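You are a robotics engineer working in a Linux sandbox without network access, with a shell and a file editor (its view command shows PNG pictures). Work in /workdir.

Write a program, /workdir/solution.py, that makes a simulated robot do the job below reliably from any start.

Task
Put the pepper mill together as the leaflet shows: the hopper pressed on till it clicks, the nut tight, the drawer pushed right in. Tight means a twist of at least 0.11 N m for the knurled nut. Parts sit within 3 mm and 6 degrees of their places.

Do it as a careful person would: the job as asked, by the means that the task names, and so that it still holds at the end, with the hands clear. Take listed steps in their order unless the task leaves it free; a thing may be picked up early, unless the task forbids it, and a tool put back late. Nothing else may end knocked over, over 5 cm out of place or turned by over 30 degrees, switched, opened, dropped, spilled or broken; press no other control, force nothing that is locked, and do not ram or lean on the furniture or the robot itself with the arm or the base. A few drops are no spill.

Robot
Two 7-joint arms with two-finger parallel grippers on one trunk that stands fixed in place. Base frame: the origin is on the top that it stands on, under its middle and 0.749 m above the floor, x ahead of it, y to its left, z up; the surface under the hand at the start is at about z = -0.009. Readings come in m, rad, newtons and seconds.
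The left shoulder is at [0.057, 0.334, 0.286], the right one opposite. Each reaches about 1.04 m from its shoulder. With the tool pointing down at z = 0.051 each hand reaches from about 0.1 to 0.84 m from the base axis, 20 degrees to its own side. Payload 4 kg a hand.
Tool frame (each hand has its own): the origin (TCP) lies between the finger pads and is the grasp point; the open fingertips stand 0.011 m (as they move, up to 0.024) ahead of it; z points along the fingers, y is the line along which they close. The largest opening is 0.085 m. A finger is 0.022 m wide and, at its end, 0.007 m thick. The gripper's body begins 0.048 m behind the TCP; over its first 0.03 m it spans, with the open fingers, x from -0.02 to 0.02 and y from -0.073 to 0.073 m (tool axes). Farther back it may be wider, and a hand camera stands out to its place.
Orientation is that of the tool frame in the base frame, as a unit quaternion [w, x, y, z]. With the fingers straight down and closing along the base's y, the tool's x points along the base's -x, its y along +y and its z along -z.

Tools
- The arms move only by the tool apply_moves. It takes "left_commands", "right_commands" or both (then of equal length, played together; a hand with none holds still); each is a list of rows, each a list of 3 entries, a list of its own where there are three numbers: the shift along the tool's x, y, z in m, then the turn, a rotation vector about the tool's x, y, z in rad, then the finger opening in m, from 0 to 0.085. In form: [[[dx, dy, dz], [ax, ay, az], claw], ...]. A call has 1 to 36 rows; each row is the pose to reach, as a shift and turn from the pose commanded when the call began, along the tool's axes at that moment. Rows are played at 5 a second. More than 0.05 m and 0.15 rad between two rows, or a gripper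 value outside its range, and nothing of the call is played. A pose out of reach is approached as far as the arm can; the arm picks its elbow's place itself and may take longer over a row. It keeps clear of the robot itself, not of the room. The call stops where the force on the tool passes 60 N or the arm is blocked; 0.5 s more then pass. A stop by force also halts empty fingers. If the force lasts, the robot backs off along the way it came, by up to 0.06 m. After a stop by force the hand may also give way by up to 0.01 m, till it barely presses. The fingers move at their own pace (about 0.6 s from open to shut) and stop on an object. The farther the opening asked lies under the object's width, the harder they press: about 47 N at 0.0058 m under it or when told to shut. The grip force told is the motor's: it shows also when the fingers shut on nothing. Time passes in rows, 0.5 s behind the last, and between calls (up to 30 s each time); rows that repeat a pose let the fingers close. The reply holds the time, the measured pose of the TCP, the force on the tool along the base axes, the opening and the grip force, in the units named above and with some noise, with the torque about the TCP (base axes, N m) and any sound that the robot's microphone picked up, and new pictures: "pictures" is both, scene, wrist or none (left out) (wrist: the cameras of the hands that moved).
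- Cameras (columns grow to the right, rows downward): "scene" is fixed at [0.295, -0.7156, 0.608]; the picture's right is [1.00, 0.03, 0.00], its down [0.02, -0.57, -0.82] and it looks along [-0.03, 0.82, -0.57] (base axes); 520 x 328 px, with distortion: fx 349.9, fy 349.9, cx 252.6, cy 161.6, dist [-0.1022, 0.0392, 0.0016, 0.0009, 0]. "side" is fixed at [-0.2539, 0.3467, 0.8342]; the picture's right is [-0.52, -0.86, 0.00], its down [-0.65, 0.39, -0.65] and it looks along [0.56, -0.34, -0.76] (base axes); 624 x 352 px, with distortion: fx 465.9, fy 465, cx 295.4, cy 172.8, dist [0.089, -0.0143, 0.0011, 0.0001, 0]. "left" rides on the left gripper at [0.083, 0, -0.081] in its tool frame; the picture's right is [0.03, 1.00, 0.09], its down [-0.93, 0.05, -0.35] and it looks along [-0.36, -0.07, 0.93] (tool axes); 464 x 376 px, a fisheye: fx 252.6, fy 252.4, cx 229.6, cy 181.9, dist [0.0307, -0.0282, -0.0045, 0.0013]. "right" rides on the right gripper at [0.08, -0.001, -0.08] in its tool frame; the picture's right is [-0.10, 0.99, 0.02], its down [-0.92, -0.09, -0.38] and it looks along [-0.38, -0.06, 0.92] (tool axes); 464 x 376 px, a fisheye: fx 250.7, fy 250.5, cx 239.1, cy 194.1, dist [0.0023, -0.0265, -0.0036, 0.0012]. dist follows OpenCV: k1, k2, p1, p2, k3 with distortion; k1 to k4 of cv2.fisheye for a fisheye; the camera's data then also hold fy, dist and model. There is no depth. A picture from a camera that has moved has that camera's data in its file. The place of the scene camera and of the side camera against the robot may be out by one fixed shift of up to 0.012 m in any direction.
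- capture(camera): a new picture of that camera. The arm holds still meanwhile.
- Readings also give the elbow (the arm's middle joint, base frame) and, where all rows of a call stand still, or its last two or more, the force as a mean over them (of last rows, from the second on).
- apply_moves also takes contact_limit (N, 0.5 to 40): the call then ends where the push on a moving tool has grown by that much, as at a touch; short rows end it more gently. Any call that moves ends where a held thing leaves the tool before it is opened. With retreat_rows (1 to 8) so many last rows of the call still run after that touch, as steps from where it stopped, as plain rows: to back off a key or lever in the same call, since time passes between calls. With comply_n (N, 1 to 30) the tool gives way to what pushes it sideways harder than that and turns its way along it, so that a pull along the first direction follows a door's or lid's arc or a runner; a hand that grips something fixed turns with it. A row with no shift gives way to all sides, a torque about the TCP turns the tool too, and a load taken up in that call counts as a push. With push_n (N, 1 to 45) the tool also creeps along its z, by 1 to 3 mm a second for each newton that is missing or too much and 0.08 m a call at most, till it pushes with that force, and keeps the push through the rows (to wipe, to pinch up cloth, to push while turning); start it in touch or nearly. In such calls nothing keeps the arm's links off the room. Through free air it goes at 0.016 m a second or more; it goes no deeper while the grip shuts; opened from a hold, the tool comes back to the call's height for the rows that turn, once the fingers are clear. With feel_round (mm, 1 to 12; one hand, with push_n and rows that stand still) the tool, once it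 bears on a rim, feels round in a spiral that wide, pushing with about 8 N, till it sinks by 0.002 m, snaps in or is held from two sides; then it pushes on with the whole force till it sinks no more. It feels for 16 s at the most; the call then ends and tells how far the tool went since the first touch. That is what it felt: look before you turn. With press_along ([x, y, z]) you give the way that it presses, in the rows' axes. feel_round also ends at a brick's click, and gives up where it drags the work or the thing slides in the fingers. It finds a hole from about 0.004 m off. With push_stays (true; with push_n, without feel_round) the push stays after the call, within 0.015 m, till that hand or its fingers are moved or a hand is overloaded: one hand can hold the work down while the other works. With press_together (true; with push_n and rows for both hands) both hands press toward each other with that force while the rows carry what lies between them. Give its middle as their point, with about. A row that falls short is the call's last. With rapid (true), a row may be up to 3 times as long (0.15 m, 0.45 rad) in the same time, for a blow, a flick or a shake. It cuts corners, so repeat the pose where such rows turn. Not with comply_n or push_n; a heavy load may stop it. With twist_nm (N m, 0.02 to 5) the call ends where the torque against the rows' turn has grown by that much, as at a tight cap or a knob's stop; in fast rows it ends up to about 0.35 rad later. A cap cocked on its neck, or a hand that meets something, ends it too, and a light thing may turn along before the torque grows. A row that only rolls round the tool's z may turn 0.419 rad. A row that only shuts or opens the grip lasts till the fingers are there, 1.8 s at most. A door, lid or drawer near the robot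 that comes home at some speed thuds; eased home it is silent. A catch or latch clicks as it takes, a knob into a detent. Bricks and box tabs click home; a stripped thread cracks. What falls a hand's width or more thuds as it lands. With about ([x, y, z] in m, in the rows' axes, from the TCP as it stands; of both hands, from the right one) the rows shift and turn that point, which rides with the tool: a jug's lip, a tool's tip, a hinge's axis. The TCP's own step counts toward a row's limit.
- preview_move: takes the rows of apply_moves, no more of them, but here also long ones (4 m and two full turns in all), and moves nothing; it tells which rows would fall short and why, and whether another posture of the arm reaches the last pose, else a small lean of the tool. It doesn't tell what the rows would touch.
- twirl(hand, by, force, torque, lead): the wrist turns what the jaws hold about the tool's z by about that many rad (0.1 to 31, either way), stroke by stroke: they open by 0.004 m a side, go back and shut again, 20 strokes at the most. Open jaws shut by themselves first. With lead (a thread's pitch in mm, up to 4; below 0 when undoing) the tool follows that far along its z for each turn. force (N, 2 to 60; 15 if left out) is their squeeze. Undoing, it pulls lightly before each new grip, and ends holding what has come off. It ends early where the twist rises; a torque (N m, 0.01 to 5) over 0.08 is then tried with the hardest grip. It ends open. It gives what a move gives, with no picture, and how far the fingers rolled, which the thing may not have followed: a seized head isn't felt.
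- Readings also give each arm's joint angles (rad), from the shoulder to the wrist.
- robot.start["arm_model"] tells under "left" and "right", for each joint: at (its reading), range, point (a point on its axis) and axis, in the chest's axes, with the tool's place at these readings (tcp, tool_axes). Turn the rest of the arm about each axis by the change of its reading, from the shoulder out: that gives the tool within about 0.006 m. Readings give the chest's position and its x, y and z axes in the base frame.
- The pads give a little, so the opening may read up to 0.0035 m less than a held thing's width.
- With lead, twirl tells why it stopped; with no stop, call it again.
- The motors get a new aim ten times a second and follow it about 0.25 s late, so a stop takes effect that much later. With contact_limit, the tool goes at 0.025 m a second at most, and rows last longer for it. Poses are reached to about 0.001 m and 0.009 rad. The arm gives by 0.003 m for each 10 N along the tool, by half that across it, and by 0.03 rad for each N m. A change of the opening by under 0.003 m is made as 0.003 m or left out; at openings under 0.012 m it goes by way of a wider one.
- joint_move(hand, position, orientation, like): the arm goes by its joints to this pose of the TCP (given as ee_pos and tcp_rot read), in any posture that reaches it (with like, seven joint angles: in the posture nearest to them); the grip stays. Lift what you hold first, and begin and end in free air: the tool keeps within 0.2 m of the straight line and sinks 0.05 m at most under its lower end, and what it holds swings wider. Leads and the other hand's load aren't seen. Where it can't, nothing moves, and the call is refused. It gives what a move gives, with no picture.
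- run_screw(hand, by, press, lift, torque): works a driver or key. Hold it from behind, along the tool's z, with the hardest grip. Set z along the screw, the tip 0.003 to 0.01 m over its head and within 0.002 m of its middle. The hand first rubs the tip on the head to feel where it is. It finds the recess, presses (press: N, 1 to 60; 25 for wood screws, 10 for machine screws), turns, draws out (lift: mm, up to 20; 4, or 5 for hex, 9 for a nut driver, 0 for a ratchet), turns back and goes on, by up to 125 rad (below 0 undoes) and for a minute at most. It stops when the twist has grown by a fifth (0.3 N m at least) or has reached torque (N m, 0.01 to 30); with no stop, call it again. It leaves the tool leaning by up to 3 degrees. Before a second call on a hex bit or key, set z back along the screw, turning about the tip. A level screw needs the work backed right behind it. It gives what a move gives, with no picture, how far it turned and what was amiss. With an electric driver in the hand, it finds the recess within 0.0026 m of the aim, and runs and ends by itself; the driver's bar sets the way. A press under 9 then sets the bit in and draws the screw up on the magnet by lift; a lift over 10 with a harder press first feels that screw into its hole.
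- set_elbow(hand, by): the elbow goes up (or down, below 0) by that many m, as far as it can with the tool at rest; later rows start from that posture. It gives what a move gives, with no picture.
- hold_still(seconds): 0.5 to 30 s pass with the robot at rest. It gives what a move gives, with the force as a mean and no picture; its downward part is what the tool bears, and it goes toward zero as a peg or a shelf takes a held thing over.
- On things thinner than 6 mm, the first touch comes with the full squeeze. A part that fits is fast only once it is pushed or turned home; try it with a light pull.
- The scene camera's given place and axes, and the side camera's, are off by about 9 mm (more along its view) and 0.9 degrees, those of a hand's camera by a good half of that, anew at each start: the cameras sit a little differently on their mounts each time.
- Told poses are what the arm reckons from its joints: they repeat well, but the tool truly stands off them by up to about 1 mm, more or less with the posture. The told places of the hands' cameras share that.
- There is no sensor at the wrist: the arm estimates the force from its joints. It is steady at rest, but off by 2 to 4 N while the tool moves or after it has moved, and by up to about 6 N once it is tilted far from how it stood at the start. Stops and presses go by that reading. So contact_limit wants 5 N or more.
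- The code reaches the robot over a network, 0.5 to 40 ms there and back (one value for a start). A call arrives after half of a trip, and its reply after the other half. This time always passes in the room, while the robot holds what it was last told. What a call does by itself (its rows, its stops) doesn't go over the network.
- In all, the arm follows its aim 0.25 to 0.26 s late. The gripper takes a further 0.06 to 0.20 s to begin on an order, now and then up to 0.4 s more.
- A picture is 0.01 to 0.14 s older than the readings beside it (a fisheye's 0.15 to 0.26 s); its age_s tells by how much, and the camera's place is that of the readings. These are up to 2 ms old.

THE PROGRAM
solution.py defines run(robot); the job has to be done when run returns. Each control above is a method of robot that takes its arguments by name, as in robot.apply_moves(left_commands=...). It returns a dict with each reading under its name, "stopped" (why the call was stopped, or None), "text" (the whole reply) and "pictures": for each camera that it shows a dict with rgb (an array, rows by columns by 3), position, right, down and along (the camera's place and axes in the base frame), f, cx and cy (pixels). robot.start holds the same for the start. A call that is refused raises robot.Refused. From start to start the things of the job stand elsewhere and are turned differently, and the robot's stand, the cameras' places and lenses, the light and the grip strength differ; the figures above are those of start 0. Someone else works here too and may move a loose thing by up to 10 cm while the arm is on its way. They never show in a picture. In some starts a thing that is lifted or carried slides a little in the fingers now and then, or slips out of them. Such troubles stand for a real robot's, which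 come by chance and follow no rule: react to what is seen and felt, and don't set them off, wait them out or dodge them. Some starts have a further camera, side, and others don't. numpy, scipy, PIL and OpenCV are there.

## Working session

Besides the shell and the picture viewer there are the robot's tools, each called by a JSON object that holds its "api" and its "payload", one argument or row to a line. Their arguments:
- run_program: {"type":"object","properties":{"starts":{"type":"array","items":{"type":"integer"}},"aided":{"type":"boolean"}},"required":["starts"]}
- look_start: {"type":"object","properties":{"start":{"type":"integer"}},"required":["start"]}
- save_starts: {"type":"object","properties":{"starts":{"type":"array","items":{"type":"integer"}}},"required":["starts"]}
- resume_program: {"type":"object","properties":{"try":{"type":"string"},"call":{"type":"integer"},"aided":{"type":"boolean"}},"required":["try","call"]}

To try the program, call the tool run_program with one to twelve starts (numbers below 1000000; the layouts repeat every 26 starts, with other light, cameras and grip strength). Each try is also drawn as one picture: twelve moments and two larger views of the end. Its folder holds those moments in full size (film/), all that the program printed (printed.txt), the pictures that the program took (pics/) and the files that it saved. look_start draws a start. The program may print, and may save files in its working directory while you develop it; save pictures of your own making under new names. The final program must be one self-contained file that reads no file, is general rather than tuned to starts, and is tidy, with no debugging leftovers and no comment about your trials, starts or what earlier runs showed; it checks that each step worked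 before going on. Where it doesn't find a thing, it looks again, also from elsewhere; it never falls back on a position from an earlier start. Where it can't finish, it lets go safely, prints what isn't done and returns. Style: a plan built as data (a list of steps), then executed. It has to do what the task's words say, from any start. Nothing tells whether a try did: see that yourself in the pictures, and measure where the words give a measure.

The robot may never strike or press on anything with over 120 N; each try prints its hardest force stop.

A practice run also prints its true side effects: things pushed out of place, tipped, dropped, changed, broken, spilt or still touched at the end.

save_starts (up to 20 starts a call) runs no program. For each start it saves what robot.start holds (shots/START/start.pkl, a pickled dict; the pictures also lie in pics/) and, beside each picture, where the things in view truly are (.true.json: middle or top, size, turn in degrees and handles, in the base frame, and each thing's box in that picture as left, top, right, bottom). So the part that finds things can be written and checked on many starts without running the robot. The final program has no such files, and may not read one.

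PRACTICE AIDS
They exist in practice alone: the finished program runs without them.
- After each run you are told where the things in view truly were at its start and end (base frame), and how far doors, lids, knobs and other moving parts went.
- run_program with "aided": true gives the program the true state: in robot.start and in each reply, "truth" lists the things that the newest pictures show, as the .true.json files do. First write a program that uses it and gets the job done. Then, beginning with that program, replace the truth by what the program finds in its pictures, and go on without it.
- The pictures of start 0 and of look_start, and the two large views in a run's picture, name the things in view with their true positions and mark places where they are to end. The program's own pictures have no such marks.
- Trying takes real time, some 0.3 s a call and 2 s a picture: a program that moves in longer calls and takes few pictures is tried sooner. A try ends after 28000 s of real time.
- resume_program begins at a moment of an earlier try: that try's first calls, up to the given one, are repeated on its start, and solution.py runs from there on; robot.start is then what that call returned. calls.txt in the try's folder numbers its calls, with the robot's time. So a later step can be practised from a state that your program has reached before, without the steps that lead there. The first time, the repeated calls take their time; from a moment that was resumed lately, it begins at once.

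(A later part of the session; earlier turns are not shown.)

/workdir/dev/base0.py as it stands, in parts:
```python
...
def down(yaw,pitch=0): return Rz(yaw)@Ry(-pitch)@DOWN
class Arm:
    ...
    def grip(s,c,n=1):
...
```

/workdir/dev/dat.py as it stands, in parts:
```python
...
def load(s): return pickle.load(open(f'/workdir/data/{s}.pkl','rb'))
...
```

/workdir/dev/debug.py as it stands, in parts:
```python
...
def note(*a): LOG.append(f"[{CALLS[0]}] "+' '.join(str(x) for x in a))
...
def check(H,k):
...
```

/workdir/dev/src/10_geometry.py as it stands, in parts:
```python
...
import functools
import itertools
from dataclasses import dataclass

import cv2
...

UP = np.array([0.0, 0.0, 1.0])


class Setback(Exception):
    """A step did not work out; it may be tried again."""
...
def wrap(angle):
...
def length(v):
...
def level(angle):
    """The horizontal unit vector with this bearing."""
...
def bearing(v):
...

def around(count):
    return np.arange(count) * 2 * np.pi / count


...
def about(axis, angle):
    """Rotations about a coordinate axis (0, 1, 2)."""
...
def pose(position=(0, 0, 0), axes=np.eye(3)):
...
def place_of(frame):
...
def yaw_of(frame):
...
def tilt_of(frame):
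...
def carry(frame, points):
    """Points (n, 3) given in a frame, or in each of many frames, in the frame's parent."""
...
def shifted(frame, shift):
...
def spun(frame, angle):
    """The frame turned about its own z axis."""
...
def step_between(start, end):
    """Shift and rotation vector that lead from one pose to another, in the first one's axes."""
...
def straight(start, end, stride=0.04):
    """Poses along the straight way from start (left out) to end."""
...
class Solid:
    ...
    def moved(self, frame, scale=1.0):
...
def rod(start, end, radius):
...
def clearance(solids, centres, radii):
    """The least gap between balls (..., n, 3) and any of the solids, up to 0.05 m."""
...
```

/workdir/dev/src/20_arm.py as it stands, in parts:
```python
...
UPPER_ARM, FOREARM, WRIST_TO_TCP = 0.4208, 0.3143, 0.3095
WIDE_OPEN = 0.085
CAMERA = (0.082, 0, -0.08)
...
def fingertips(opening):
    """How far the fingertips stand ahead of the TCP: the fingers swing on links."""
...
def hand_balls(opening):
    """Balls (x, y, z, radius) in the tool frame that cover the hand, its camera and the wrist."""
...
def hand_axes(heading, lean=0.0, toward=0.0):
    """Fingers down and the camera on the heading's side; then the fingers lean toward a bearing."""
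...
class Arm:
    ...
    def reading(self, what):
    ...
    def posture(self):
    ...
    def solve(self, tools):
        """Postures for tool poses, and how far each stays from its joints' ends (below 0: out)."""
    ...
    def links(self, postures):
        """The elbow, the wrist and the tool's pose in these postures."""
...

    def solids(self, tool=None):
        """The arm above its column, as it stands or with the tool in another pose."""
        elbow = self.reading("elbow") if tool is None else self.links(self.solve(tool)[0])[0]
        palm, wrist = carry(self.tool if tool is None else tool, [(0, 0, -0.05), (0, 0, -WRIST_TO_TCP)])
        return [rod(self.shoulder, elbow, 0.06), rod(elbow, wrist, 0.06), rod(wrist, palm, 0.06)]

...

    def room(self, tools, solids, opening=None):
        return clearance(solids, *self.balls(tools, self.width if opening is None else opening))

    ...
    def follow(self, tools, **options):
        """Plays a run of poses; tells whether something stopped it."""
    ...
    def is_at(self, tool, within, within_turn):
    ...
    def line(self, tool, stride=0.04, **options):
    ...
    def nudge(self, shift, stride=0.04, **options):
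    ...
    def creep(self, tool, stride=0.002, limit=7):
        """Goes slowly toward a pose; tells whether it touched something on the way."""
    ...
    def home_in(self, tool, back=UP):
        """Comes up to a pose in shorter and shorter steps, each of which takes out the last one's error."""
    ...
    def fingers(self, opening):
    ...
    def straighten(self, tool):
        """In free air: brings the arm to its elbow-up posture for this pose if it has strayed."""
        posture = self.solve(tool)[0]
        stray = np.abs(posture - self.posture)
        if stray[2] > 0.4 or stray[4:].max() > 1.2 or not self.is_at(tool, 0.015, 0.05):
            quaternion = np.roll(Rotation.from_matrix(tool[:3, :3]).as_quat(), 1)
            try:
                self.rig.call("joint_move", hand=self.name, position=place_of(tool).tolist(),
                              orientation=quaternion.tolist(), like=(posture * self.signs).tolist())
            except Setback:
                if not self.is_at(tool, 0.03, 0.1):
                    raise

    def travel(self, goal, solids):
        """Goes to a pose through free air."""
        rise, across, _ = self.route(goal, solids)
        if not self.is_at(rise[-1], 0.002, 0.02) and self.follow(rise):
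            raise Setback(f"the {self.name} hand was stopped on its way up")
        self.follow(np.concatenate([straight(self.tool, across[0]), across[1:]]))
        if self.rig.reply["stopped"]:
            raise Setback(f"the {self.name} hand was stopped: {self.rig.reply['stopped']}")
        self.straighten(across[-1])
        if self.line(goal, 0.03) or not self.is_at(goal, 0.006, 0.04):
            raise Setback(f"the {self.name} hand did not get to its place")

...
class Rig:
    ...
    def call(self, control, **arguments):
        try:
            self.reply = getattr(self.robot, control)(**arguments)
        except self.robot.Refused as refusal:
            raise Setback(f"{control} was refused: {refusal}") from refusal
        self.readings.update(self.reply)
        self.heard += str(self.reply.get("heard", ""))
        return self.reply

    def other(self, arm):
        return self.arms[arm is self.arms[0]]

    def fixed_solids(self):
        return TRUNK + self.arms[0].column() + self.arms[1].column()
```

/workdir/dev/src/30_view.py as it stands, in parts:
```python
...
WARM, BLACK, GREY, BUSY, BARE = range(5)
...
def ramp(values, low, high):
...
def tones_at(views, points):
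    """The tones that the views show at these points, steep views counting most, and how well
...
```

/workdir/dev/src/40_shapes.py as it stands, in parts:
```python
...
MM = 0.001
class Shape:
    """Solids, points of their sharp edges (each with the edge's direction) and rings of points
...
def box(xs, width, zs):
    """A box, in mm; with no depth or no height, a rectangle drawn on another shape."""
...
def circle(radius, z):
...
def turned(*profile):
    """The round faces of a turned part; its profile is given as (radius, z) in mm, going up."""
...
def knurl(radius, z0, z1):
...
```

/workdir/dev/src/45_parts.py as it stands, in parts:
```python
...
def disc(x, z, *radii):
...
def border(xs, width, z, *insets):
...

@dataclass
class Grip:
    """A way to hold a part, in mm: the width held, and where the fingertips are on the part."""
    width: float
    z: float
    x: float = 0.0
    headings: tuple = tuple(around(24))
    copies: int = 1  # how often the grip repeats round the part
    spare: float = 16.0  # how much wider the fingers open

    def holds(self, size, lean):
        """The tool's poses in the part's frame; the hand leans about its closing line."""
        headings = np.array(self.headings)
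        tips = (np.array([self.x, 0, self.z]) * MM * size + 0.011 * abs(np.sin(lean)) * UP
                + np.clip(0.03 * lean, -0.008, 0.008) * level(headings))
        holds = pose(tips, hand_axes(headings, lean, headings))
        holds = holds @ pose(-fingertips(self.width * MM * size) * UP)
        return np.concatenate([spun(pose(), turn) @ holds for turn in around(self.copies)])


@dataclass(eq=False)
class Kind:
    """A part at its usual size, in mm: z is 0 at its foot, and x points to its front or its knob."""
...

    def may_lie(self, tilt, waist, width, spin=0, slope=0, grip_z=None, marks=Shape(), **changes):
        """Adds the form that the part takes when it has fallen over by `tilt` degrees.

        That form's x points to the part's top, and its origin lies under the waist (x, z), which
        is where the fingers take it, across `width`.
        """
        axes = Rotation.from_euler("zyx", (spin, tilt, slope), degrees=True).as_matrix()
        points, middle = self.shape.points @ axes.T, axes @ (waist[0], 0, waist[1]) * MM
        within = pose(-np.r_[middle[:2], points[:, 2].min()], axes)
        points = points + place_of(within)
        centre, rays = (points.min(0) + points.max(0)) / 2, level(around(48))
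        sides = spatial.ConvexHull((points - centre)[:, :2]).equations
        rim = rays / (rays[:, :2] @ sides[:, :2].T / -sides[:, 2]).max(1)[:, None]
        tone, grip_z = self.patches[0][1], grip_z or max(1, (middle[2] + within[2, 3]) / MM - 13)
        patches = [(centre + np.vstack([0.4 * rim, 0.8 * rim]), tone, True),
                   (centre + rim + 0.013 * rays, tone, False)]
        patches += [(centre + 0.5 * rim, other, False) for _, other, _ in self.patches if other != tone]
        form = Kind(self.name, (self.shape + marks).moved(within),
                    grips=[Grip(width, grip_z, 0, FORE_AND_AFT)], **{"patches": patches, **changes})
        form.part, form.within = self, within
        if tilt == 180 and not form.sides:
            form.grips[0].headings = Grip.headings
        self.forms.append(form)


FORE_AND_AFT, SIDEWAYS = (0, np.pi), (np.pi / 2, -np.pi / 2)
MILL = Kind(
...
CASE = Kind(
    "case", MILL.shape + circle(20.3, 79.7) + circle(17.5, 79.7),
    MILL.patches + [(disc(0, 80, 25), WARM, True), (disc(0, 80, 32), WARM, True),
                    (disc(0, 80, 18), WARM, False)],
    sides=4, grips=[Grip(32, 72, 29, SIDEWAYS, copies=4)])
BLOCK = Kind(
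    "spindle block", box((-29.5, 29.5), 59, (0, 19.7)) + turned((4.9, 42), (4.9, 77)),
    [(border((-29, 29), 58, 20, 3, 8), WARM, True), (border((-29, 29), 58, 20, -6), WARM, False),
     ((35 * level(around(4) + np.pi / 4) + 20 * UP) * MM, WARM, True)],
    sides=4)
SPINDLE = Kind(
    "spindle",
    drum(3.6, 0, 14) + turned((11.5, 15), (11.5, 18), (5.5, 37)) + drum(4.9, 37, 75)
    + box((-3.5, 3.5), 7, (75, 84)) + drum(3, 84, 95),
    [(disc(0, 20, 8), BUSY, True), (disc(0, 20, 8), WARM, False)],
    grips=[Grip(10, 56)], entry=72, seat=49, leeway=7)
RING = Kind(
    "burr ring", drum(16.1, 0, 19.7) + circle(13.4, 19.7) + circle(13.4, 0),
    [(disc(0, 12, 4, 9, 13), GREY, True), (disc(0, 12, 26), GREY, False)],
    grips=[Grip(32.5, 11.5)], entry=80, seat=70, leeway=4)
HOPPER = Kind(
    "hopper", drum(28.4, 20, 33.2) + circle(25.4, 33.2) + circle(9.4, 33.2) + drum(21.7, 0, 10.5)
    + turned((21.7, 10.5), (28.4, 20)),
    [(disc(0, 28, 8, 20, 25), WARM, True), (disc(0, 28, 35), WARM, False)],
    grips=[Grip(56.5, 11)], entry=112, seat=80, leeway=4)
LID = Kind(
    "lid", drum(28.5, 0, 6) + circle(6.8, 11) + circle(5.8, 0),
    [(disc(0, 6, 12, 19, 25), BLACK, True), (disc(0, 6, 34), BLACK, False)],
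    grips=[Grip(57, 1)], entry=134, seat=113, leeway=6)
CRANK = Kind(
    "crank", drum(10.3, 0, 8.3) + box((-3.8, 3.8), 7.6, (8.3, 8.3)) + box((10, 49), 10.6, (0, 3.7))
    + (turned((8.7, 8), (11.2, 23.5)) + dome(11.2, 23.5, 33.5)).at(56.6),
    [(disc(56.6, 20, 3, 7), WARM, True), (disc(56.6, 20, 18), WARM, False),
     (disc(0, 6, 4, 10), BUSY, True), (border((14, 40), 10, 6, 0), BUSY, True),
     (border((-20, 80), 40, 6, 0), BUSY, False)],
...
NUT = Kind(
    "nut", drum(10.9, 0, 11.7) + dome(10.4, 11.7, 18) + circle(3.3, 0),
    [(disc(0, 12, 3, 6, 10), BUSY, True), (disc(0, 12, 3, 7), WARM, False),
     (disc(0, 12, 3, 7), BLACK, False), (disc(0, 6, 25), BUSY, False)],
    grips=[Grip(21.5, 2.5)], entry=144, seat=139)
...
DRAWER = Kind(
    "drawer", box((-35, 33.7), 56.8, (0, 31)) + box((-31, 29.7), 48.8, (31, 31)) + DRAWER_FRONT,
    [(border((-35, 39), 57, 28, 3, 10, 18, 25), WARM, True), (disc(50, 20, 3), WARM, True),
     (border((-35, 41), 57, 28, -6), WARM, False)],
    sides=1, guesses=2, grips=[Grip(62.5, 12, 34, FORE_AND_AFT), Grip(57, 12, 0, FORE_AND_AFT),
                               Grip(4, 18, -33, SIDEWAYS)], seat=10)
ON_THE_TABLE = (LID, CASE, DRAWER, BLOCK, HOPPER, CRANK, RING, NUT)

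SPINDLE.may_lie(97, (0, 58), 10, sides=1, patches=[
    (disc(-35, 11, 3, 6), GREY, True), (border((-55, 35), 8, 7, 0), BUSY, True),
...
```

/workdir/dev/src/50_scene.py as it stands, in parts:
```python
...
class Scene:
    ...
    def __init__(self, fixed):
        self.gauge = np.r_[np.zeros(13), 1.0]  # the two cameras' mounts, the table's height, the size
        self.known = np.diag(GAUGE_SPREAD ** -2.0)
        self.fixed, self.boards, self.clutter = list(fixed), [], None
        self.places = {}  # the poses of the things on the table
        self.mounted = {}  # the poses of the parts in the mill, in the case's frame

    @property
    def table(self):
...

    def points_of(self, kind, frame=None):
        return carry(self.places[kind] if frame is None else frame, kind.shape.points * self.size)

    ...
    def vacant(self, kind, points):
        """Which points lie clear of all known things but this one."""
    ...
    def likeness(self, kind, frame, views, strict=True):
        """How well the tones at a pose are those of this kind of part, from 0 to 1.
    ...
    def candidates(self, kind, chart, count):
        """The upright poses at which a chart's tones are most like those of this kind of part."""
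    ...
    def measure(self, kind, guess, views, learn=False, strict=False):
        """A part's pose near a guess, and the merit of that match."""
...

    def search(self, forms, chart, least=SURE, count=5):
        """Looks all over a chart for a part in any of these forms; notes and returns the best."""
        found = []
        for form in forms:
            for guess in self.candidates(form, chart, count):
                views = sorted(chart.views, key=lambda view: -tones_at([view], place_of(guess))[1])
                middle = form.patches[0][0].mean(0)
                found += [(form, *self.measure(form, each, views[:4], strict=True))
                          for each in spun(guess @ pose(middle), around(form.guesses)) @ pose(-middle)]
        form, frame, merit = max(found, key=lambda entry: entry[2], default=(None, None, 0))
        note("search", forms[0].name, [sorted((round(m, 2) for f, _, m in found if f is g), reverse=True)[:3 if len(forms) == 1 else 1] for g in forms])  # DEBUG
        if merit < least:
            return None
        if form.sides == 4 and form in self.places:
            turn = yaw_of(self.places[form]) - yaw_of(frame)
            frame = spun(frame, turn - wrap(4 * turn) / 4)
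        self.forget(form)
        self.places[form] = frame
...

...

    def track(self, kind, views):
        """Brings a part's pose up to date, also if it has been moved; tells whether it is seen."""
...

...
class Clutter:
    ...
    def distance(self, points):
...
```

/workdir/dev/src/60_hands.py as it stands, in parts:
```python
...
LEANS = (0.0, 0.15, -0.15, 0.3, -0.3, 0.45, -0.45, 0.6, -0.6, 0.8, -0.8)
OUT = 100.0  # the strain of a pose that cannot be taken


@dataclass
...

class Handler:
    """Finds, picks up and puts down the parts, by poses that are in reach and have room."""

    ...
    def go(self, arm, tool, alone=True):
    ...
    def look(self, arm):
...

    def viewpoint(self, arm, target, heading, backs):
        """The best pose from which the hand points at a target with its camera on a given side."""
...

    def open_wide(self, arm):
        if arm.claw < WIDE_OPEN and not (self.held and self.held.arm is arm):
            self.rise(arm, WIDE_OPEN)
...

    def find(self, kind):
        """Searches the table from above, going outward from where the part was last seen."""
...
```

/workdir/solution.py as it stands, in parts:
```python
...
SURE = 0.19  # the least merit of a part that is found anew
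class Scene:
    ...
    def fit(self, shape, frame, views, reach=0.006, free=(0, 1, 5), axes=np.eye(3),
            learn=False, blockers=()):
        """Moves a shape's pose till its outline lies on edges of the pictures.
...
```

```bash
cd /workdir; cp -r dev/src /tmp/src_bak1; python - <<'E'
def sub(p,*pairs):
    s=open(p).read()
    for a,b in zip(pairs[::2],pairs[1::2]):
        assert s.count(a)==1,(p,a,s.count(a));s=s.replace(a,b)
    open(p,'w').write(s)
def between(p,a,b,new):
    s=open(p).read();i=s.index(a);j=s.index(b,i) if b else len(s);open(p,'w').write(s[:i]+new+s[j:])
open('dev/ed.py','w').write('''def sub(p,*pairs):
    p=_p(p);s=open(p).read()
    for a,b in zip(pairs[::2],pairs[1::2]):
        assert s.count(a)==1,(p,a,s.count(a));s=s.replace(a,b)
    open(p,'w').write(s)
def between(p,a,b,new):
    p=_p(p);s=open(p).read();i=s.index(a);j=s.index(b,i+1) if b else len(s);open(p,'w').write(s[:i]+new+s[j:])
def _p(p):
    import glob
    return glob.glob(f'/workdir/dev/src/{p}_*.py')[0] if isinstance(p,int) else p
''')
p='dev/src/20_arm.py'
between(p,'    def solids(self, tool=None):','    def room(','''    def solids(self, tool=None, radius=0.06):
        """The arm above its column, as it stands or with the tool in another pose."""
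        elbow = self.reading("elbow") if tool is None else self.links(self.solve(tool)[0])[0]
        palm, wrist = carry(self.tool if tool is None else tool, [-0.05 * UP, -WRIST_TO_TCP * UP])
        return [rod(self.shoulder, elbow, radius), rod(elbow, wrist, radius), rod(wrist, palm, 0.06)]

    def balls(self, tools, opening):
        """Centres and radii of balls that cover the hand, its load and the arm in each pose."""
        balls = np.vstack([hand_balls(opening), self.load])
        elbow, wrist, _ = self.links(self.solve(tools)[0])
        upper_arm = np.linspace(elbow, self.shoulder, 5, axis=-2)[..., 1:3, :]
        forearm = np.linspace(elbow, wrist, 5, endpoint=False, axis=-2)
        return (np.concatenate([carry(tools, balls[:, :3]), upper_arm, forearm], -2),
                np.r_[balls[:, 3], [0.055] * 7])

''')
sub(p,'''        stray = np.abs(posture - self.posture)
        if stray[2] > 0.4 or stray[4:].max() > 1.2 or not self.is_at(tool, 0.015, 0.05):''','''        stray, sag = np.abs(posture - self.posture), length(self.links(posture)[0] - self.reading("elbow"))
        if sag > 0.08 or stray[2] > 0.5 or stray[4:].max() > 1.2 or not self.is_at(tool, 0.015, 0.05):
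            note("  stray", self.name, round(sag, 3), stray)  # DEBUG''',
'''        self.follow(np.concatenate([straight(self.tool, across[0]), across[1:]]))
        if self.rig.reply["stopped"]:
            raise Setback(f"the {self.name} hand was stopped: {self.rig.reply['stopped']}")
        self.straighten(across[-1])
''','''        for stretch in np.array_split(across, len(across) // 14 + 1):
            self.follow(np.concatenate([straight(self.tool, stretch[0]), stretch[1:]]))
            if self.rig.reply["stopped"]:
                raise Setback(f"the {self.name} hand was stopped: {self.rig.reply['stopped']}")
            self.straighten(stretch[-1])
''',
'''        self.heard += str(self.reply.get("heard", ""))
''','''        self.heard += str(self.reply.get("heard", ""))
        logged(self, control)  # DEBUG
        for arm in self.arms:
            if len(arm.load) and arm.width < arm.claw + 0.002:
                arm.load = arm.load[:0]
                raise Setback(f"the part slipped out of the {arm.name} hand")
''')

p='dev/src/45_parts.py'
between(p,'    def may_lie(','FORE_AND_AFT, SIDEWAYS =','''    def add_form(self, form, within):
        """Notes another way in which the part may be found, and the part's pose within that form."""
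        form.part, form.within = self, within
        self.forms.append(form)

    def may_lie(self, tilt, waist, grip, spin=0, slope=0, marks=Shape(), **changes):
        """Adds the form that the part takes when it has fallen over by `tilt` degrees.

        That form's x points to the part's top, and its origin lies under the part's point `waist`.
        """
        axes = Rotation.from_euler("zyx", (spin, tilt, slope), degrees=True).as_matrix()
        points = self.shape.points @ axes.T
        within = pose(-np.r_[axes[:2] @ (waist[0], 0, waist[1]) * MM, points[:, 2].min()], axes)
        points = points + place_of(within)
        centre, rays = middle_of(points), level(around(48))
        sides = spatial.ConvexHull((points - centre)[:, :2]).equations
        rim = rays / (rays[:, :2] @ sides[:, :2].T / -sides[:, 2]).max(1)[:, None]
        tone = self.patches[0][1]
        patches = [(centre + np.vstack([0.4 * rim, 0.8 * rim]), tone, True),
                   (centre + rim + 0.013 * rays, tone, False)]
        patches += [(centre + 0.5 * rim, other, False) for _, other, _ in self.patches if other != tone]
        grip.headings = FORE_AND_AFT
        self.add_form(Kind(self.name, (self.shape + marks).moved(within), grips=[grip],
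                           **{"patches": patches, **changes}), within)


''')
between(p,'BLOCK = Kind(','SPINDLE = Kind(','''BLOCK = Kind(
    "spindle block", box((-29.5, 29.5), 59, (0, 19.7)),
    [(border((-29, 29), 58, 20, 3, 8), WARM, True), (border((-29, 29), 58, 20, -6), WARM, False),
     ((35 * level(around(4) + np.pi / 4) + 20 * UP) * MM, WARM, True)],
    sides=4)
STAND = Kind(
    "spindle in its block", BLOCK.shape + turned((4.9, 42), (4.9, 77))
    + Shape([rod(0.077 * UP, 0.1 * UP, 0.0035)]), BLOCK.patches, sides=4, grips=[Grip(10, 60.8)])
''')
sub(p,'''    [(disc(0, 20, 8), BUSY, True), (disc(0, 20, 8), WARM, False)],
''','''    [(disc(0, 20, 8), GREY, True)],
''',"ON_THE_TABLE = (LID, CASE, DRAWER, BLOCK,","ON_THE_TABLE = (LID, CASE, DRAWER, STAND,")
between(p,'SPINDLE.may_lie(',None,'''SPINDLE.add_form(STAND, pose(4.8 * MM * UP))
SPINDLE.may_lie(97, (0, 58), Grip(10, 1), sides=1, patches=[
    (disc(-35, 11, 3, 6), GREY, True), (border((-55, 35), 8, 7, 0), BUSY, True),
    (border((-72, 52), 46, 7, 0), BUSY, False), (border((-72, 52), 46, 7, 0), GREY, False)])
RING.may_lie(90, (0, 10), Grip(32.5, 3, 8, copies=2), guesses=7)
HOPPER.may_lie(71, (0, 26), Grip(56.5, 14), guesses=12)
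HOPPER.may_lie(180, (0, 26), Grip(56.5, 1.5, copies=4), marks=circle(19.5, 0))
LID.may_lie(171.5, (0, 3), Grip(57, 1, copies=4), guesses=6)
NUT.may_lie(86, (0, 7), Grip(21.5, 1, 10), marks=knurl(10.9, 2, 10), guesses=12)
NUT.may_lie(180, (0, 6), Grip(21.5, 1, 6, copies=4))
DRAWER.may_lie(90, (36, 18), Grip(62.5, 58), spin=180, sides=2, guesses=2)
DRAWER.may_lie(176, (0, 16), Grip(57, 6), spin=180, sides=2, guesses=2)
for way in (1, -1):
    DRAWER.may_lie(90, (2, 16), Grip(74, 41, 3, spare=10), spin=90 * way, sides=2, guesses=2)
    CRANK.may_lie(75, (56.6, 23.5), Grip(22, 1), spin=90 * way, slope=-4 * way, sides=1, patches=[
        (disc(-2, 11, 3, 7), WARM, True), (disc(-2, 11, 22), WARM, False),
        (np.linspace((-21, -15 * way, 8), (-21, -62 * way, 8), 16) * MM, BUSY, True),
        (np.linspace((-3, -22 * way, 8), (-3, -62 * way, 8), 16) * MM, BUSY, False)])
''')
sub('dev/src/10_geometry.py','''def around(count):''','''def middle_of(points):
    return (points.min(0) + points.max(0)) / 2


def around(count):''')
E
cat dev/dat.py; cat dev/par.sh; cat dev/t6.py | head -30
```

```text
import pickle,sys,numpy as np,cv2
sys.path.insert(0,'/workdir/dev')
from mont import mont
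def load(s): return pickle.load(open(f'/workdir/data/{s}.pkl','rb'))
import glob
for f in sorted(glob.glob('/workdir/dev/src/[1-5]*.py')): exec(compile(open(f).read(),f,'exec'))
np.set_printoptions(precision=4,suppress=True,linewidth=170)
def toolof(p):
    r=p['reply'];c=p['cam']
    return pose(r[c+'_ee_pos'],Rotation.from_quat(np.roll(r[c+'_tcp_rot'],-1)).as_matrix())
def views(s,mounts=None,tags=None):
    D=load(s); mounts=np.zeros(12) if mounts is None else mounts; V=[]
    for p in D['pics']:
        if p['cam'] not in('left','right'): continue
        if tags and p['tag'] not in tags: continue
        b=hand_balls(p['reply'][p['cam']+'_width']); b=b[(b[:,2]>-0.09)]
        v=View(p,mounts[:6] if p['cam']=='left' else mounts[6:],np.c_[carry(toolof(p),b[:,:3]),b[:,3]+0.002])
        v.tag=p['tag'];v.cam=p['cam'];v.truth={t['name']:t for t in p['reply']['truth']};V.append(v)
    return V,mounts,D['truth']
NAMES={'case':'pepper mill case','spindle':'grinder spindle','ring':'burr ring','hopper':'brass hopper','lid':'hopper lid','crank':'crank','nut':'knurled nut','drawer':'pepper drawer','block':'spindle block'}
def crop(v,c,half,n=400,pts=None,g=0.75):
    u=v.project(np.array(c,float));r=half/length(np.array(c)-v.place)*v.focal[0];k=n/2/r
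    M=np.array([[k,0,n/2-k*u[0]],[0,k,n/2-k*u[1]]])
    im=cv2.warpAffine(v.rgb[:,:,::-1],M,(n,n),flags=cv2.INTER_CUBIC)
    im=np.uint8(255*np.clip(im/max(1,np.percentile(im,99)),0,1)**g)
    for P,col in (pts or []):
        for q in P: cv2.circle(im,tuple(int(round(x*8)) for x in M@[q[0],q[1],1]),9,col,-1,cv2.LINE_AA,3)
    return im
class FakeRobot:
    def __init__(s,n=0): s.start=pickle.load(open(f'/workdir/shots/{n}/start.pkl','rb'))
RIG=Rig(FakeRobot())
TN={CASE:'pepper mill case',DRAWER:'pepper drawer',SPINDLE:'spindle block',HOPPER:'brass hopper',LID:'hopper lid',CRANK:'crank',RING:'burr ring',NUT:'knurled nut'}
def true_xy(k,t):
    y=np.radians(t['yaw']);c=np.array(t['centre'])
    if k is CRANK: c=c-(t['size'][0]-t['size'][1])/2*level(y)
    if k in(DRAWER,CASE): y-=np.pi/2
    if k is DRAWER: c=c-0.0095*level(y)
    return c[:2],y
#!/bin/bash
# par.sh script  -> all 26 layouts on two cores
export OMP_NUM_THREADS=1 OPENBLAS_NUM_THREADS=1 OPENCV_FOR_THREADS_NUM=1
python $@ $(seq 0 12) > /tmp/o1 2>&1 & python $@ $(seq 13 25) > /tmp/o2 2>&1; wait; cat /tmp/o1 /tmp/o2
from dat import *
from lay import draw
import time
for s in map(int,sys.argv[1:]):
    t0=time.time()
    S=Scene(RIG.fixed_solids());A,m,T=views(s,S.gauge[:12]);V=[v for v in A if v.tag=='survey'];S.known[:12,:12],P=calibrate(V,m)
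    S.boards=find_boards(P)
    ch=Chart(V,(0.45,0,0),0.72);out=[]
    for k in (LID,CASE,DRAWER,SPINDLE,HOPPER,CRANK,RING,NUT):
        R=S.search(k,ch)
        tr=[true_xy(k,v.truth[TN[k]]) for v in V if TN[k] in v.truth] or [true_xy(k,T[TN[k]])]
        isok=lambda f:any(length(f[:2,3]-c)<0.008 and (not k.sides or abs(wrap((yaw_of(f)-y)*k.sides))<0.15*k.sides) for c,y in tr)
        good=[r for r in R if isok(r[1])];bad=[r for r in R if not isok(r[1])]
        g=good[0][0] if good else 0;b=bad[0][0] if bad else 0
        out.append(f"{k.name[:3]} {g*100:.0f}/{b*100:.0f}"+(f"!{bad[0][1][:2,3].round(2) if bad else ''}" if g<=1.4*b else ''))
        if good: S.places[k]=good[0][1]
        if k in(LID,CASE) and good:
            S.places[k],_=S.fit(k.shape,R[0][1],V,0.01,learn=True); ch=Chart(V,(0.45,0,S.table),0.72)
    C=Clutter(V,S.table,S.fixed+S.boards+[x for k in S.places for x in S.solids_of(k)])
    im=draw(T);r,c=np.indices(im.shape[:2]);G=np.stack([(250-r)/230,(200-c)/230,0*r],-1)
    for z,col in((0.0,(200,255,200)),(0.04,(0,255,255)),(0.09,(0,140,255)),(0.3,(200,200,200))):
        k=C.distance(G+z*UP)<0.002;im[k&(draw(T).min(-1)>220)]=col
    for z,col in((0.01,(255,220,220)),(0.28,(255,150,255))):
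        im[(clearance(S.boards,(G+z*UP)[:,:,None],0)<0)&(draw(T).min(-1)>220)]=col
    cv2.imwrite(f'/tmp/c{s}.png',im)
    print(s,*out,f"{time.time()-t0:.0f}s",flush=True)
    pickle.dump((S.gauge,S.known,{k.name:f for k,f in S.places.items()}),open(f'/tmp/g{s}.pkl','wb'))
```

```bash
cd /workdir; python - <<'E'
exec(open('dev/ed.py').read())
sub(45,"SPINDLE.add_form(STAND","SPINDLE.forms.clear()  # it cannot stand by itself\nSPINDLE.add_form(STAND")
sub(50,'''        self.mounted = {}  # the poses of the parts in the mill, in the case's frame
''','''        self.mounted = {}  # the poses of the parts in the mill, in the case's frame
        self.lost = {}  # the poses in which parts left a hand without being stood anywhere
''',
'''    def points_of(self, kind, frame=None):''','''    def within(self, form):
        return pose(place_of(form.within) * self.size, form.within[:3, :3])

    def pose_of(self, form):
        """The pose of the part that lies on the table in this form."""
        return self.places[form] @ self.within(form)

    def points_of(self, kind, frame=None):''')
between(50,'    def search(self, forms','    def track(','''    def matches(self, forms, chart, count=5):
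        """The likeliest poses on a chart of a part in any of these forms: (merit, form, pose), best first."""
        found = []
        for form in forms:
            middle = form.patches[0][0].mean(0)
            for guess in self.candidates(form, chart, count):
                views = sorted(chart.views, key=lambda view: -tones_at([view], place_of(guess))[1])[:4]
                turns = spun(guess @ pose(middle), around(form.guesses)) @ pose(-middle)
                frame, merit = max((self.measure(form, each, views, strict=True) for each in turns), key=SECOND)
                found.append((merit * (1 if form in ON_THE_TABLE else 0.92), form, frame))
        note("search", forms[0].name, [sorted((round(m, 2) for m, f, _ in found if f is g), reverse=True)[:3 if len(forms) == 1 else 2] for g in forms])  # DEBUG
        return sorted(found, key=FIRST, reverse=True)

    def search(self, forms, chart, least=SURE, count=5):
        """Notes the best match on a chart, if it is good enough; tells whether it is."""
        merit, form, frame = (self.matches(forms, chart, count) or [(0, None, None)])[0]
        if merit < least:
            return False
        if form.sides == 4 and form in self.places:
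            turn = yaw_of(self.places[form]) - yaw_of(frame)
            frame = spun(frame, turn - wrap(4 * turn) / 4)
        self.forget(form.part)
        self.places[form] = frame
        return True

    def forget(self, kind):
        self.lost.pop(kind, None)
        for form in [kind, *kind.forms]:
            self.places.pop(form, None)

''')
sub(10,"import itertools\n","import itertools\nimport operator\n","UP = np.array([0.0, 0.0, 1.0])\n","UP = np.array([0.0, 0.0, 1.0])\nFIRST, SECOND = operator.itemgetter(0), operator.itemgetter(1)\n")

between(60,'@dataclass\nclass Hold','class Handler','''@dataclass
class Hold:
    """Which arm takes a part and how, and to which pose it can bring it that way."""
    form: Kind
    arm: Arm
    grip: Grip
    tool: np.ndarray  # in the part's frame
    goal: np.ndarray
    source: np.ndarray = None  # the part's pose when it was taken
    tries: int = 0  # how many setbacks may pass before the part is put down again

    @property
    def kind(self):
        return self.form.part

    @property
    def frame(self):
        return self.arm.tool @ np.linalg.inv(self.tool)


''')
sub(60,"OUT = 100.0","CLOSE, HIGH = (0.06, 0.1, 0.15), (0.37, 0.42, 0.49)  # how far back a hand stands to look\nOUT = 100.0")
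between(60,'    def viewpoint(','    def open_wide(','''    def viewpoint(self, arm, target, heading, backs=CLOSE):
        """The best pose from which the hand points at a target with its camera on a given side."""
        back, lean, toward = (grid.ravel() for grid in np.meshgrid(backs, (0, 0.25, 0.5, 0.75), around(8)))
        tools = pose(target, hand_axes(heading, lean, toward)) @ pose(-back[:, None] * UP)
        cost = self.strain(arm, tools, WIDE_OPEN) + 3 * lean + 10 * (back - backs[0])
        cost += OUT * (tools[:, 2, 3] < target[2] + backs[0] - 0.02)
        sight = np.linspace(target + 0.01 * UP, carry(tools, [CAMERA])[:, 0], 20, axis=1)
        cost += OUT * (clearance(self.scene.fixed + self.scene.boards, sight, 0.004) < 0)
        return min(cost.min(), NO_VIEW), tools[cost.argmin()]

    def opposite_viewpoints(self, arm, target, backs=CLOSE):
        options = [self.viewpoint(arm, target, heading, backs) for heading in around(12)]
        return min(zip(options[:6], options[6:]), key=lambda pair: sum(map(FIRST, pair)))

    def tour(self, viewpoints_for, arms=None):
        """Views from the viewpoints of the arm that takes them best, in the order that spares its wrist."""
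        options = {arm: viewpoints_for(arm) for arm in arms or self.rig.arms}
        arm = min(options, key=lambda arm: sum(map(FIRST, options[arm])) + 4 * bool(len(arm.load)))
        tools = [tool for cost, tool in options[arm] if cost < NO_VIEW]
        tools.sort(key=lambda tool: arm.solve(tool)[0][6], reverse=bool(arm.posture[6] > 0))
        views = []
        for tool in tools:
            self.open_wide(arm)
            self.go(arm, tool)
            views.append(self.look(arm))
        return views

''')
sub(60,"OUT = 100.0  # the strain of a pose that cannot be taken\n","OUT = 100.0  # the strain of a pose that cannot be taken\nNO_VIEW = 8.0  # the cost of a viewpoint that is not worth taking\n",
"        if arm.claw < WIDE_OPEN and not (self.held and self.held.arm is arm):","        if arm.claw < WIDE_OPEN and not len(arm.load):")
between(60,'    def find(self, kind):',None,'''    def top_of(self, form, frame=None):
        points = self.scene.points_of(form, frame)
        return np.r_[middle_of(points)[:2], points[:, 2].max()]

    def examine(self, form, frame):
        """Looks from all round at what may be a part, and notes how it lies; tells whether it is there."""
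        scene, kind, target = self.scene, form.part, self.top_of(form, frame)
        views = self.tour(lambda arm: [self.viewpoint(arm, target, heading) for heading in around(4)])
        return bool(views) and scene.search(kind.forms, scene.chart(kind, views, target, 0.07),
                                            FAINT.get(kind, SURE), 2)

    def find(self, kind):
        """Searches the table from above, going outward from where the part was last seen."""
        scene, views, doubtful = self.scene, [], []
        last = scene.lost.get(kind, scene.places.get(kind, pose((0.3, 0, 0))))
        spots = scene.clutter.spots(scene.table, 0.04, 0.16)
        spots = spots[scene.vacant(kind, spots + 0.004 * UP)]
        spots = spots[np.argsort(length(spots - place_of(last)))]
        while len(spots) and len(views) < 24:
            target, spots = spots[0], spots[length(spots - spots[0]) > 0.07]
            fresh = self.tour(lambda arm: self.opposite_viewpoints(arm, target, HIGH))
            if not fresh:
                continue
            chart = scene.chart(kind, fresh, target, 0.33)
            if kind is CASE and scene.search([CASE], chart):
                return
            for merit, form, frame in scene.matches(kind.forms, chart):
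                was_bare = scene.clutter.distance(place_of(frame)[None])[0] > 0
                doubtful.append((merit * (1 if was_bare else 0.5), form, frame))
            if self.sift(doubtful, SURE):
                return
            views += chart.views
            spots = spots[tones_at(views, spots)[1] < 0.5]
        if not self.sift(doubtful, 0.07):
            raise Setback(f"the {kind.name} was not found")

    def sift(self, matches, least):
        """Examines the best few matches and strikes them off; tells whether one was the part."""
        for _ in range(3):
            merit, form, frame = max(matches, key=FIRST, default=(0, None, None))
            if merit < least:
                break
            if self.examine(form, frame):
                return True
            matches[:] = [each for each in matches if length(place_of(each[2] - frame)) > 0.03]
        return False

    def locate(self, kind):
        """The form in which a part lies on the table; it is looked for if that is not known."""
        if kind in self.scene.lost or not set(kind.forms) & set(self.scene.places):
            self.find(kind)
        return next(form for form in kind.forms if form in self.scene.places)

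    def inspect(self, arm, form):
        """Measures a part from close by, and sees whether the things round it have been moved."""
        scene, before = self.scene, self.scene.places[form]
        views = self.tour(lambda arm: self.opposite_viewpoints(arm, self.top_of(form)), [arm])
        if not views or not scene.track(form, views):
            self.find(form.part)
            raise Setback(f"the {form.name} was not where it had been seen")
        if length(place_of(scene.places[form] - before)) > 0.025:
            raise Setback(f"the {form.name} has been moved")
        for other, frame in list(scene.places.items()):
            if (other is not form and tones_at(views, scene.points_of(other))[1].min() > 0.15
                    and scene.likeness(other, frame, views, strict=False) < 0.15):
                scene.search([other], scene.chart(other, views, place_of(frame), 0.17))
        return views

    def choose_hold(self, form, goals, costs=0.0, arms=None, grips=None, leans=LEANS):
        """The easiest way to take a part to one of the goals, each a run of its poses; or None."""
        scene, best, least = self.scene, None, 14.0
        raised = shifted(scene.pose_of(form), np.outer((0, 0.05), UP))[:, None]
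        for lean, arm, grip in itertools.product(leans, arms or self.rig.arms, grips or form.grips):
            width = grip.width * MM * scene.size
            holds = np.linalg.inv(scene.within(form)) @ grip.holds(scene.size, lean)
            taking = self.strain(arm, raised @ holds, width + grip.spare * MM, [form]).max(0)
            taking += 4 * abs(abs(lean) - leans[0]) + (abs(lean) != leans[0])
            taking += 0.5 * (arm is not self.worker) + 1.5 * form.grips.index(grip)
            for index in np.argsort(taking)[:3 if len(holds) > 8 else 8]:
                if taking[index] < least:
                    total = self.strain(arm, goals @ holds[index], width + 0.008, [form]).max(1) + costs
                    if taking[index] + total.min() < least:
                        least = taking[index] + total.min()
                        best = Hold(form, arm, grip, holds[index], goals[total.argmin(), -1])
        note("hold", form.name, best and (best.arm.name, round(np.pi - tilt_of(raised[0, 0] @ best.tool), 2), best.grip.width, round(float(tilt_of(best.goal)), 1)), round(least, 2))  # DEBUG
        return best

    def above(self, hold):
        """The pose from which the hand goes down to a part."""
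        tool = self.scene.pose_of(hold.form) @ hold.tool
        return shifted(tool, max(0.045, self.top_of(hold.form)[2] + 0.04 - tool[2, 3]) * UP)

    def take(self, hold, views):
        """Picks a part up, after a last look from just above it."""
        scene, form, arm = self.scene, hold.form, hold.arm
        crosswise = [replace(hold, tool=spun(pose(), turn) @ hold.tool) for turn in (1.57, -1.57, 1.0, -1.0)]
        strain = self.strain(arm, scene.pose_of(form) @ [each.tool for each in crosswise], 0.038, [form])
        first = crosswise[(strain + (0, 0, 1, 1)).argmin()] if form is NUT and strain.min() < 6 else hold
        self.go(arm, self.above(first))
        view, before = self.look(arm), scene.places[form]
        if tones_at([view], scene.points_of(form))[1].mean() > 0.03:
            if not scene.track(form, [view]) or length(place_of(scene.places[form] - before)) > 0.005:
                raise Setback(f"the {form.name} has moved")
            learn = form in ON_THE_TABLE and form is not NUT
            scene.places[form] = scene.measure(form, before, views + [view], learn)[0]
        check(self, form)  # DEBUG
        if first is not hold:
            self.pinch(first)
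            arm.fingers(arm.width + 0.012)
            arm.nudge(0.03 * UP, 0.015)
        self.pick_up(hold)

    def pinch(self, hold):
        """Shuts the fingers on a part, which centres it between them."""
        scene, form, arm = self.scene, hold.form, hold.arm
        width, aim = hold.grip.width * MM * scene.size, scene.pose_of(form) @ hold.tool
        if not arm.is_at(self.above(hold), 0.01, 0.2):
            self.go(arm, self.above(hold))
        arm.fingers(width + hold.grip.spare * MM)
        try:
            tool = self.reach_down(hold, aim)
        except Setback:
            self.barred[arm].append(aim)
            raise
        arm.fingers(width - 0.008)
        note("grip", form.name, round(arm.width * 1000, 1), round(width * 1000, 1), step_between(tool, arm.tool)[0] * 1000)  # DEBUG
        if abs(arm.width - width + 0.0008) > 0.003:
            if form is not CASE:
                scene.lost[hold.kind] = scene.pose_of(form)
            raise Setback(f"the fingers did not close on the {form.name} as they should")
        closing = arm.tool[:3, 1]
        shift = place_of(tool - aim) + closing * (place_of(arm.tool - tool) @ closing)
        scene.places[form] = shifted(scene.places[form], shift)

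    def reach_down(self, hold, tool):
        """Lowers the open hand round a part; for a flat part, it feels for the table."""
        arm, width = hold.arm, hold.grip.width * MM * self.scene.size
        if hold.grip.z > 2 or self.scene.places[hold.form][2, 3] > self.scene.table + 0.05:
            arm.home_in(tool)
        else:
            arm.home_in(shifted(tool, 0.002 * UP))
            if arm.creep(shifted(tool, -0.01 * UP), 0.001, 6):
                rise = hold.grip.z * MM - (fingertips(width) - fingertips(arm.width)) * tool[2, 2]
                note("table felt", (arm.tool[2, 3] + rise - tool[2, 3]) * 1000)  # DEBUG
                if arm.tool[2, 3] + rise > tool[2, 3] + 0.0035:
                    raise Setback(f"the fingers came down on the {hold.kind.name}")
                tool = shifted(tool, (arm.tool[2, 3] + rise - tool[2, 3]) * UP)
            arm.nudge(0.009 * UP, 0.01)
            for gap in (0.003, 0.001, 0.0):
                arm.line(shifted(tool, gap * UP))
        if not arm.is_at(tool, 0.0025, 0.04):
            raise Setback(f"the {arm.name} hand did not get down to the {hold.kind.name}")
        return tool

    def pick_up(self, hold):
        scene, arm = self.scene, hold.arm
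        self.pinch(hold)
        hold.source = scene.pose_of(hold.form)
        hold.tool, self.held = np.linalg.inv(hold.source) @ arm.tool, hold
        points = scene.points_of(hold.kind, np.linalg.inv(hold.tool))
        points = points[::len(points) // 60 + 1]
        arm.load = np.c_[points, np.full(len(points), 0.001)]
        if hold.form is STAND:
            scene.places[BLOCK] = scene.places[STAND]
        scene.forget(hold.kind)
        if arm.nudge(0.03 * UP, 0.01):
            raise Setback(f"the {hold.kind.name} did not come up")

    def sight_load(self, view):
        """Sees whether the held part has slid down or sagged in the fingers, and allows for it."""
        scene, hold, tool = self.scene, self.held, self.held.arm.tool
        pads = pose(carry(tool, [0.008 * UP])[0], about(2, bearing(tool[:3, 1]) - np.pi / 2))
        within = np.linalg.inv(pads) @ hold.frame
        shape = hold.kind.shape.moved(pose(place_of(within) / scene.size, within[:3, :3]))
        free, sags = ((1, 2, 4), (0, 0.1, -0.1)) if hold.kind.sides else ((1, 2), (0,))
        found = [scene.fit(shape, pads @ pose(-drop * UP, about(1, sag)), [view], 0.003, free, pads[:3, :3])
                 for drop in (0, 0.004, 0.008) for sag in sags]
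        frame, support = max(found, key=SECOND)
        frame = frame if support > 1.1 * found[0][1] else found[0][0]
        (_, _, rise), (_, sag, _) = step_between(pads, frame)
        note("load", hold.kind.name, round(rise * 1000, 1), round(np.degrees(sag), 1), round(support, 2), round(found[0][1], 2))  # DEBUG
        if support > 0.12 and (rise < -0.0015 or abs(sag) > 0.05):
            hold.tool = np.linalg.inv(pads @ pose(min(rise, 0) * UP, about(1, sag)) @ within) @ tool

    def let_go(self, spare=0.012):
        arm, self.held = self.held.arm, None
        arm.load = arm.load[:0]
        arm.fingers(arm.width + spare)

    def put_down(self, frame):
        """Lowers the held part to a pose till it touches, and lets go of it."""
        scene, hold, arm = self.scene, self.held, self.held.arm
        tool = frame @ hold.tool
        self.go(arm, shifted(tool, 0.03 * UP))
        if not arm.creep(shifted(tool, 0.005 * UP), 0.005):
            arm.creep(shifted(tool, -0.003 * UP), 0.001, 6)
        if hold.kind is CASE or tilt_of(frame) < 0.05 and tilt_of(hold.source) < 0.05:
            scene.places[hold.kind] = frame
        else:
            scene.lost[hold.kind] = frame
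        self.let_go(hold.grip.spare * MM)
        arm.nudge(0.06 * UP, 0.015)

    def free_spots(self, radius, but=()):
        """Places on the table for a part, and for each how cramped it would stand there."""
        scene = self.scene
        spots = scene.clutter.spots(scene.table, 0.025, 0.0)
        gap = clearance(scene.solids(*but) + [scene.clutter], spots[:, None] + 0.01 * UP, radius)
        return spots[gap > 0.006], 2 - 2 * ramp(gap[gap > 0.006], 0, 0.045)

    def upright_strain(self, arm, spots, height, but=()):
        """For each spot, the mean strain of an upright hand that turns round above it."""
        tools = pose(spots[:, None] + height * UP, hand_axes(around(12)))
        return np.sort(self.strain(arm, tools, 0.05, but).clip(None, 6), 1)[:, :9].mean(1)

    def handy_places(self, kind, axes=np.eye(3)):
        """Poses on the table of a part that is tilted so, and what it costs the worker to take it there."""
        scene, arm = self.scene, self.worker
        points = scene.points_of(kind, pose(axes=axes))
        foot = np.r_[middle_of(points)[:2], points[:, 2].min()]
        spots, costs = self.free_spots(length((points - foot)[:, :2]).max(), [kind])
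        costs += 2 * self.upright_strain(arm, spots, 0.03, [kind])
        if CASE in scene.places:
            costs += 4 * np.abs(length(spots - place_of(scene.places[CASE])) - 0.2)
        best, turns = np.argsort(costs)[:40], around(12)
        goals = pose(spots[best, None], about(2, turns)) @ pose(-foot, axes)
        facing_away = 1 + np.cos(turns - bearing(spots[best, None] - arm.shoulder))
        return goals.reshape(-1, 1, 4, 4), (costs[best, None] - costs.min() + 0.7 * facing_away).ravel()

    def fetch(self, form, goals, **limits):
        """Looks at a part and picks it up so that it can reach a goal; tells whether there is a way.

        `goals` is called anew after the look and gives the runs of poses and their costs.
        """
        hold = self.choose_hold(form, *goals(), **limits)
        if hold:
            views = self.inspect(hold.arm, form)
            hold = self.choose_hold(form, *goals(), arms=[hold.arm], **limits)
            if hold:
                self.take(hold, views)
        return bool(hold)

    def make_handy(self, form):
        """Moves a part to a handier place; if it has fallen over, it is turned up as far as one grip can."""
        kind, lying = form.part, form.within[:3, :3]
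        righted = about(1, -1.8 if kind is LID else -1.6) @ lying if tilt_of(lying) > 2 else np.eye(3)
        if not (form is not kind and kind is not SPINDLE
                and self.fetch(form, lambda: self.handy_places(kind, righted), leans=STEEP_LEANS)
                or form is not STAND and self.fetch(form, lambda: self.handy_places(kind, lying))):
            raise Setback(f"there is no way to take the {form.name}")
        self.put_down(self.held.goal)

    def free_hands(self):
        """After a setback: lifts the hands off the work and, unless it is worth keeping, puts their load down."""
        scene, hold = self.scene, self.held
        if hold and not len(hold.arm.load):
            scene.lost[hold.kind] = hold.frame
            self.let_go()
        for arm in sorted(self.rig.arms, key=lambda arm: -arm.tool[2, 3]):
            if not len(arm.load) and arm.width > arm.claw + 0.002:
                arm.fingers(arm.width + 0.012)
            self.rise(arm, arm.width)
        if self.held:
            hold.tries -= 1
            if hold.tries < 0 and hold.form is STAND:
                self.put_down(hold.source)
            elif hold.tries < 0:
                goals, costs = self.handy_places(hold.kind, hold.form.within[:3, :3])
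                costs += self.strain(hold.arm, goals[:, 0] @ hold.tool, hold.arm.width + 0.016)
                self.put_down(goals[costs.argmin(), 0] if costs.min() < OUT else hold.source)
''')
sub(60,"CLOSE, HIGH =","STEEP_LEANS = (0.8, -0.8, 0.65, -0.65, 0.95, -0.95)\nCLOSE, HIGH =")
sub(10,"from dataclasses import dataclass","from dataclasses import dataclass, replace")
E
```

```text
(no output)
```

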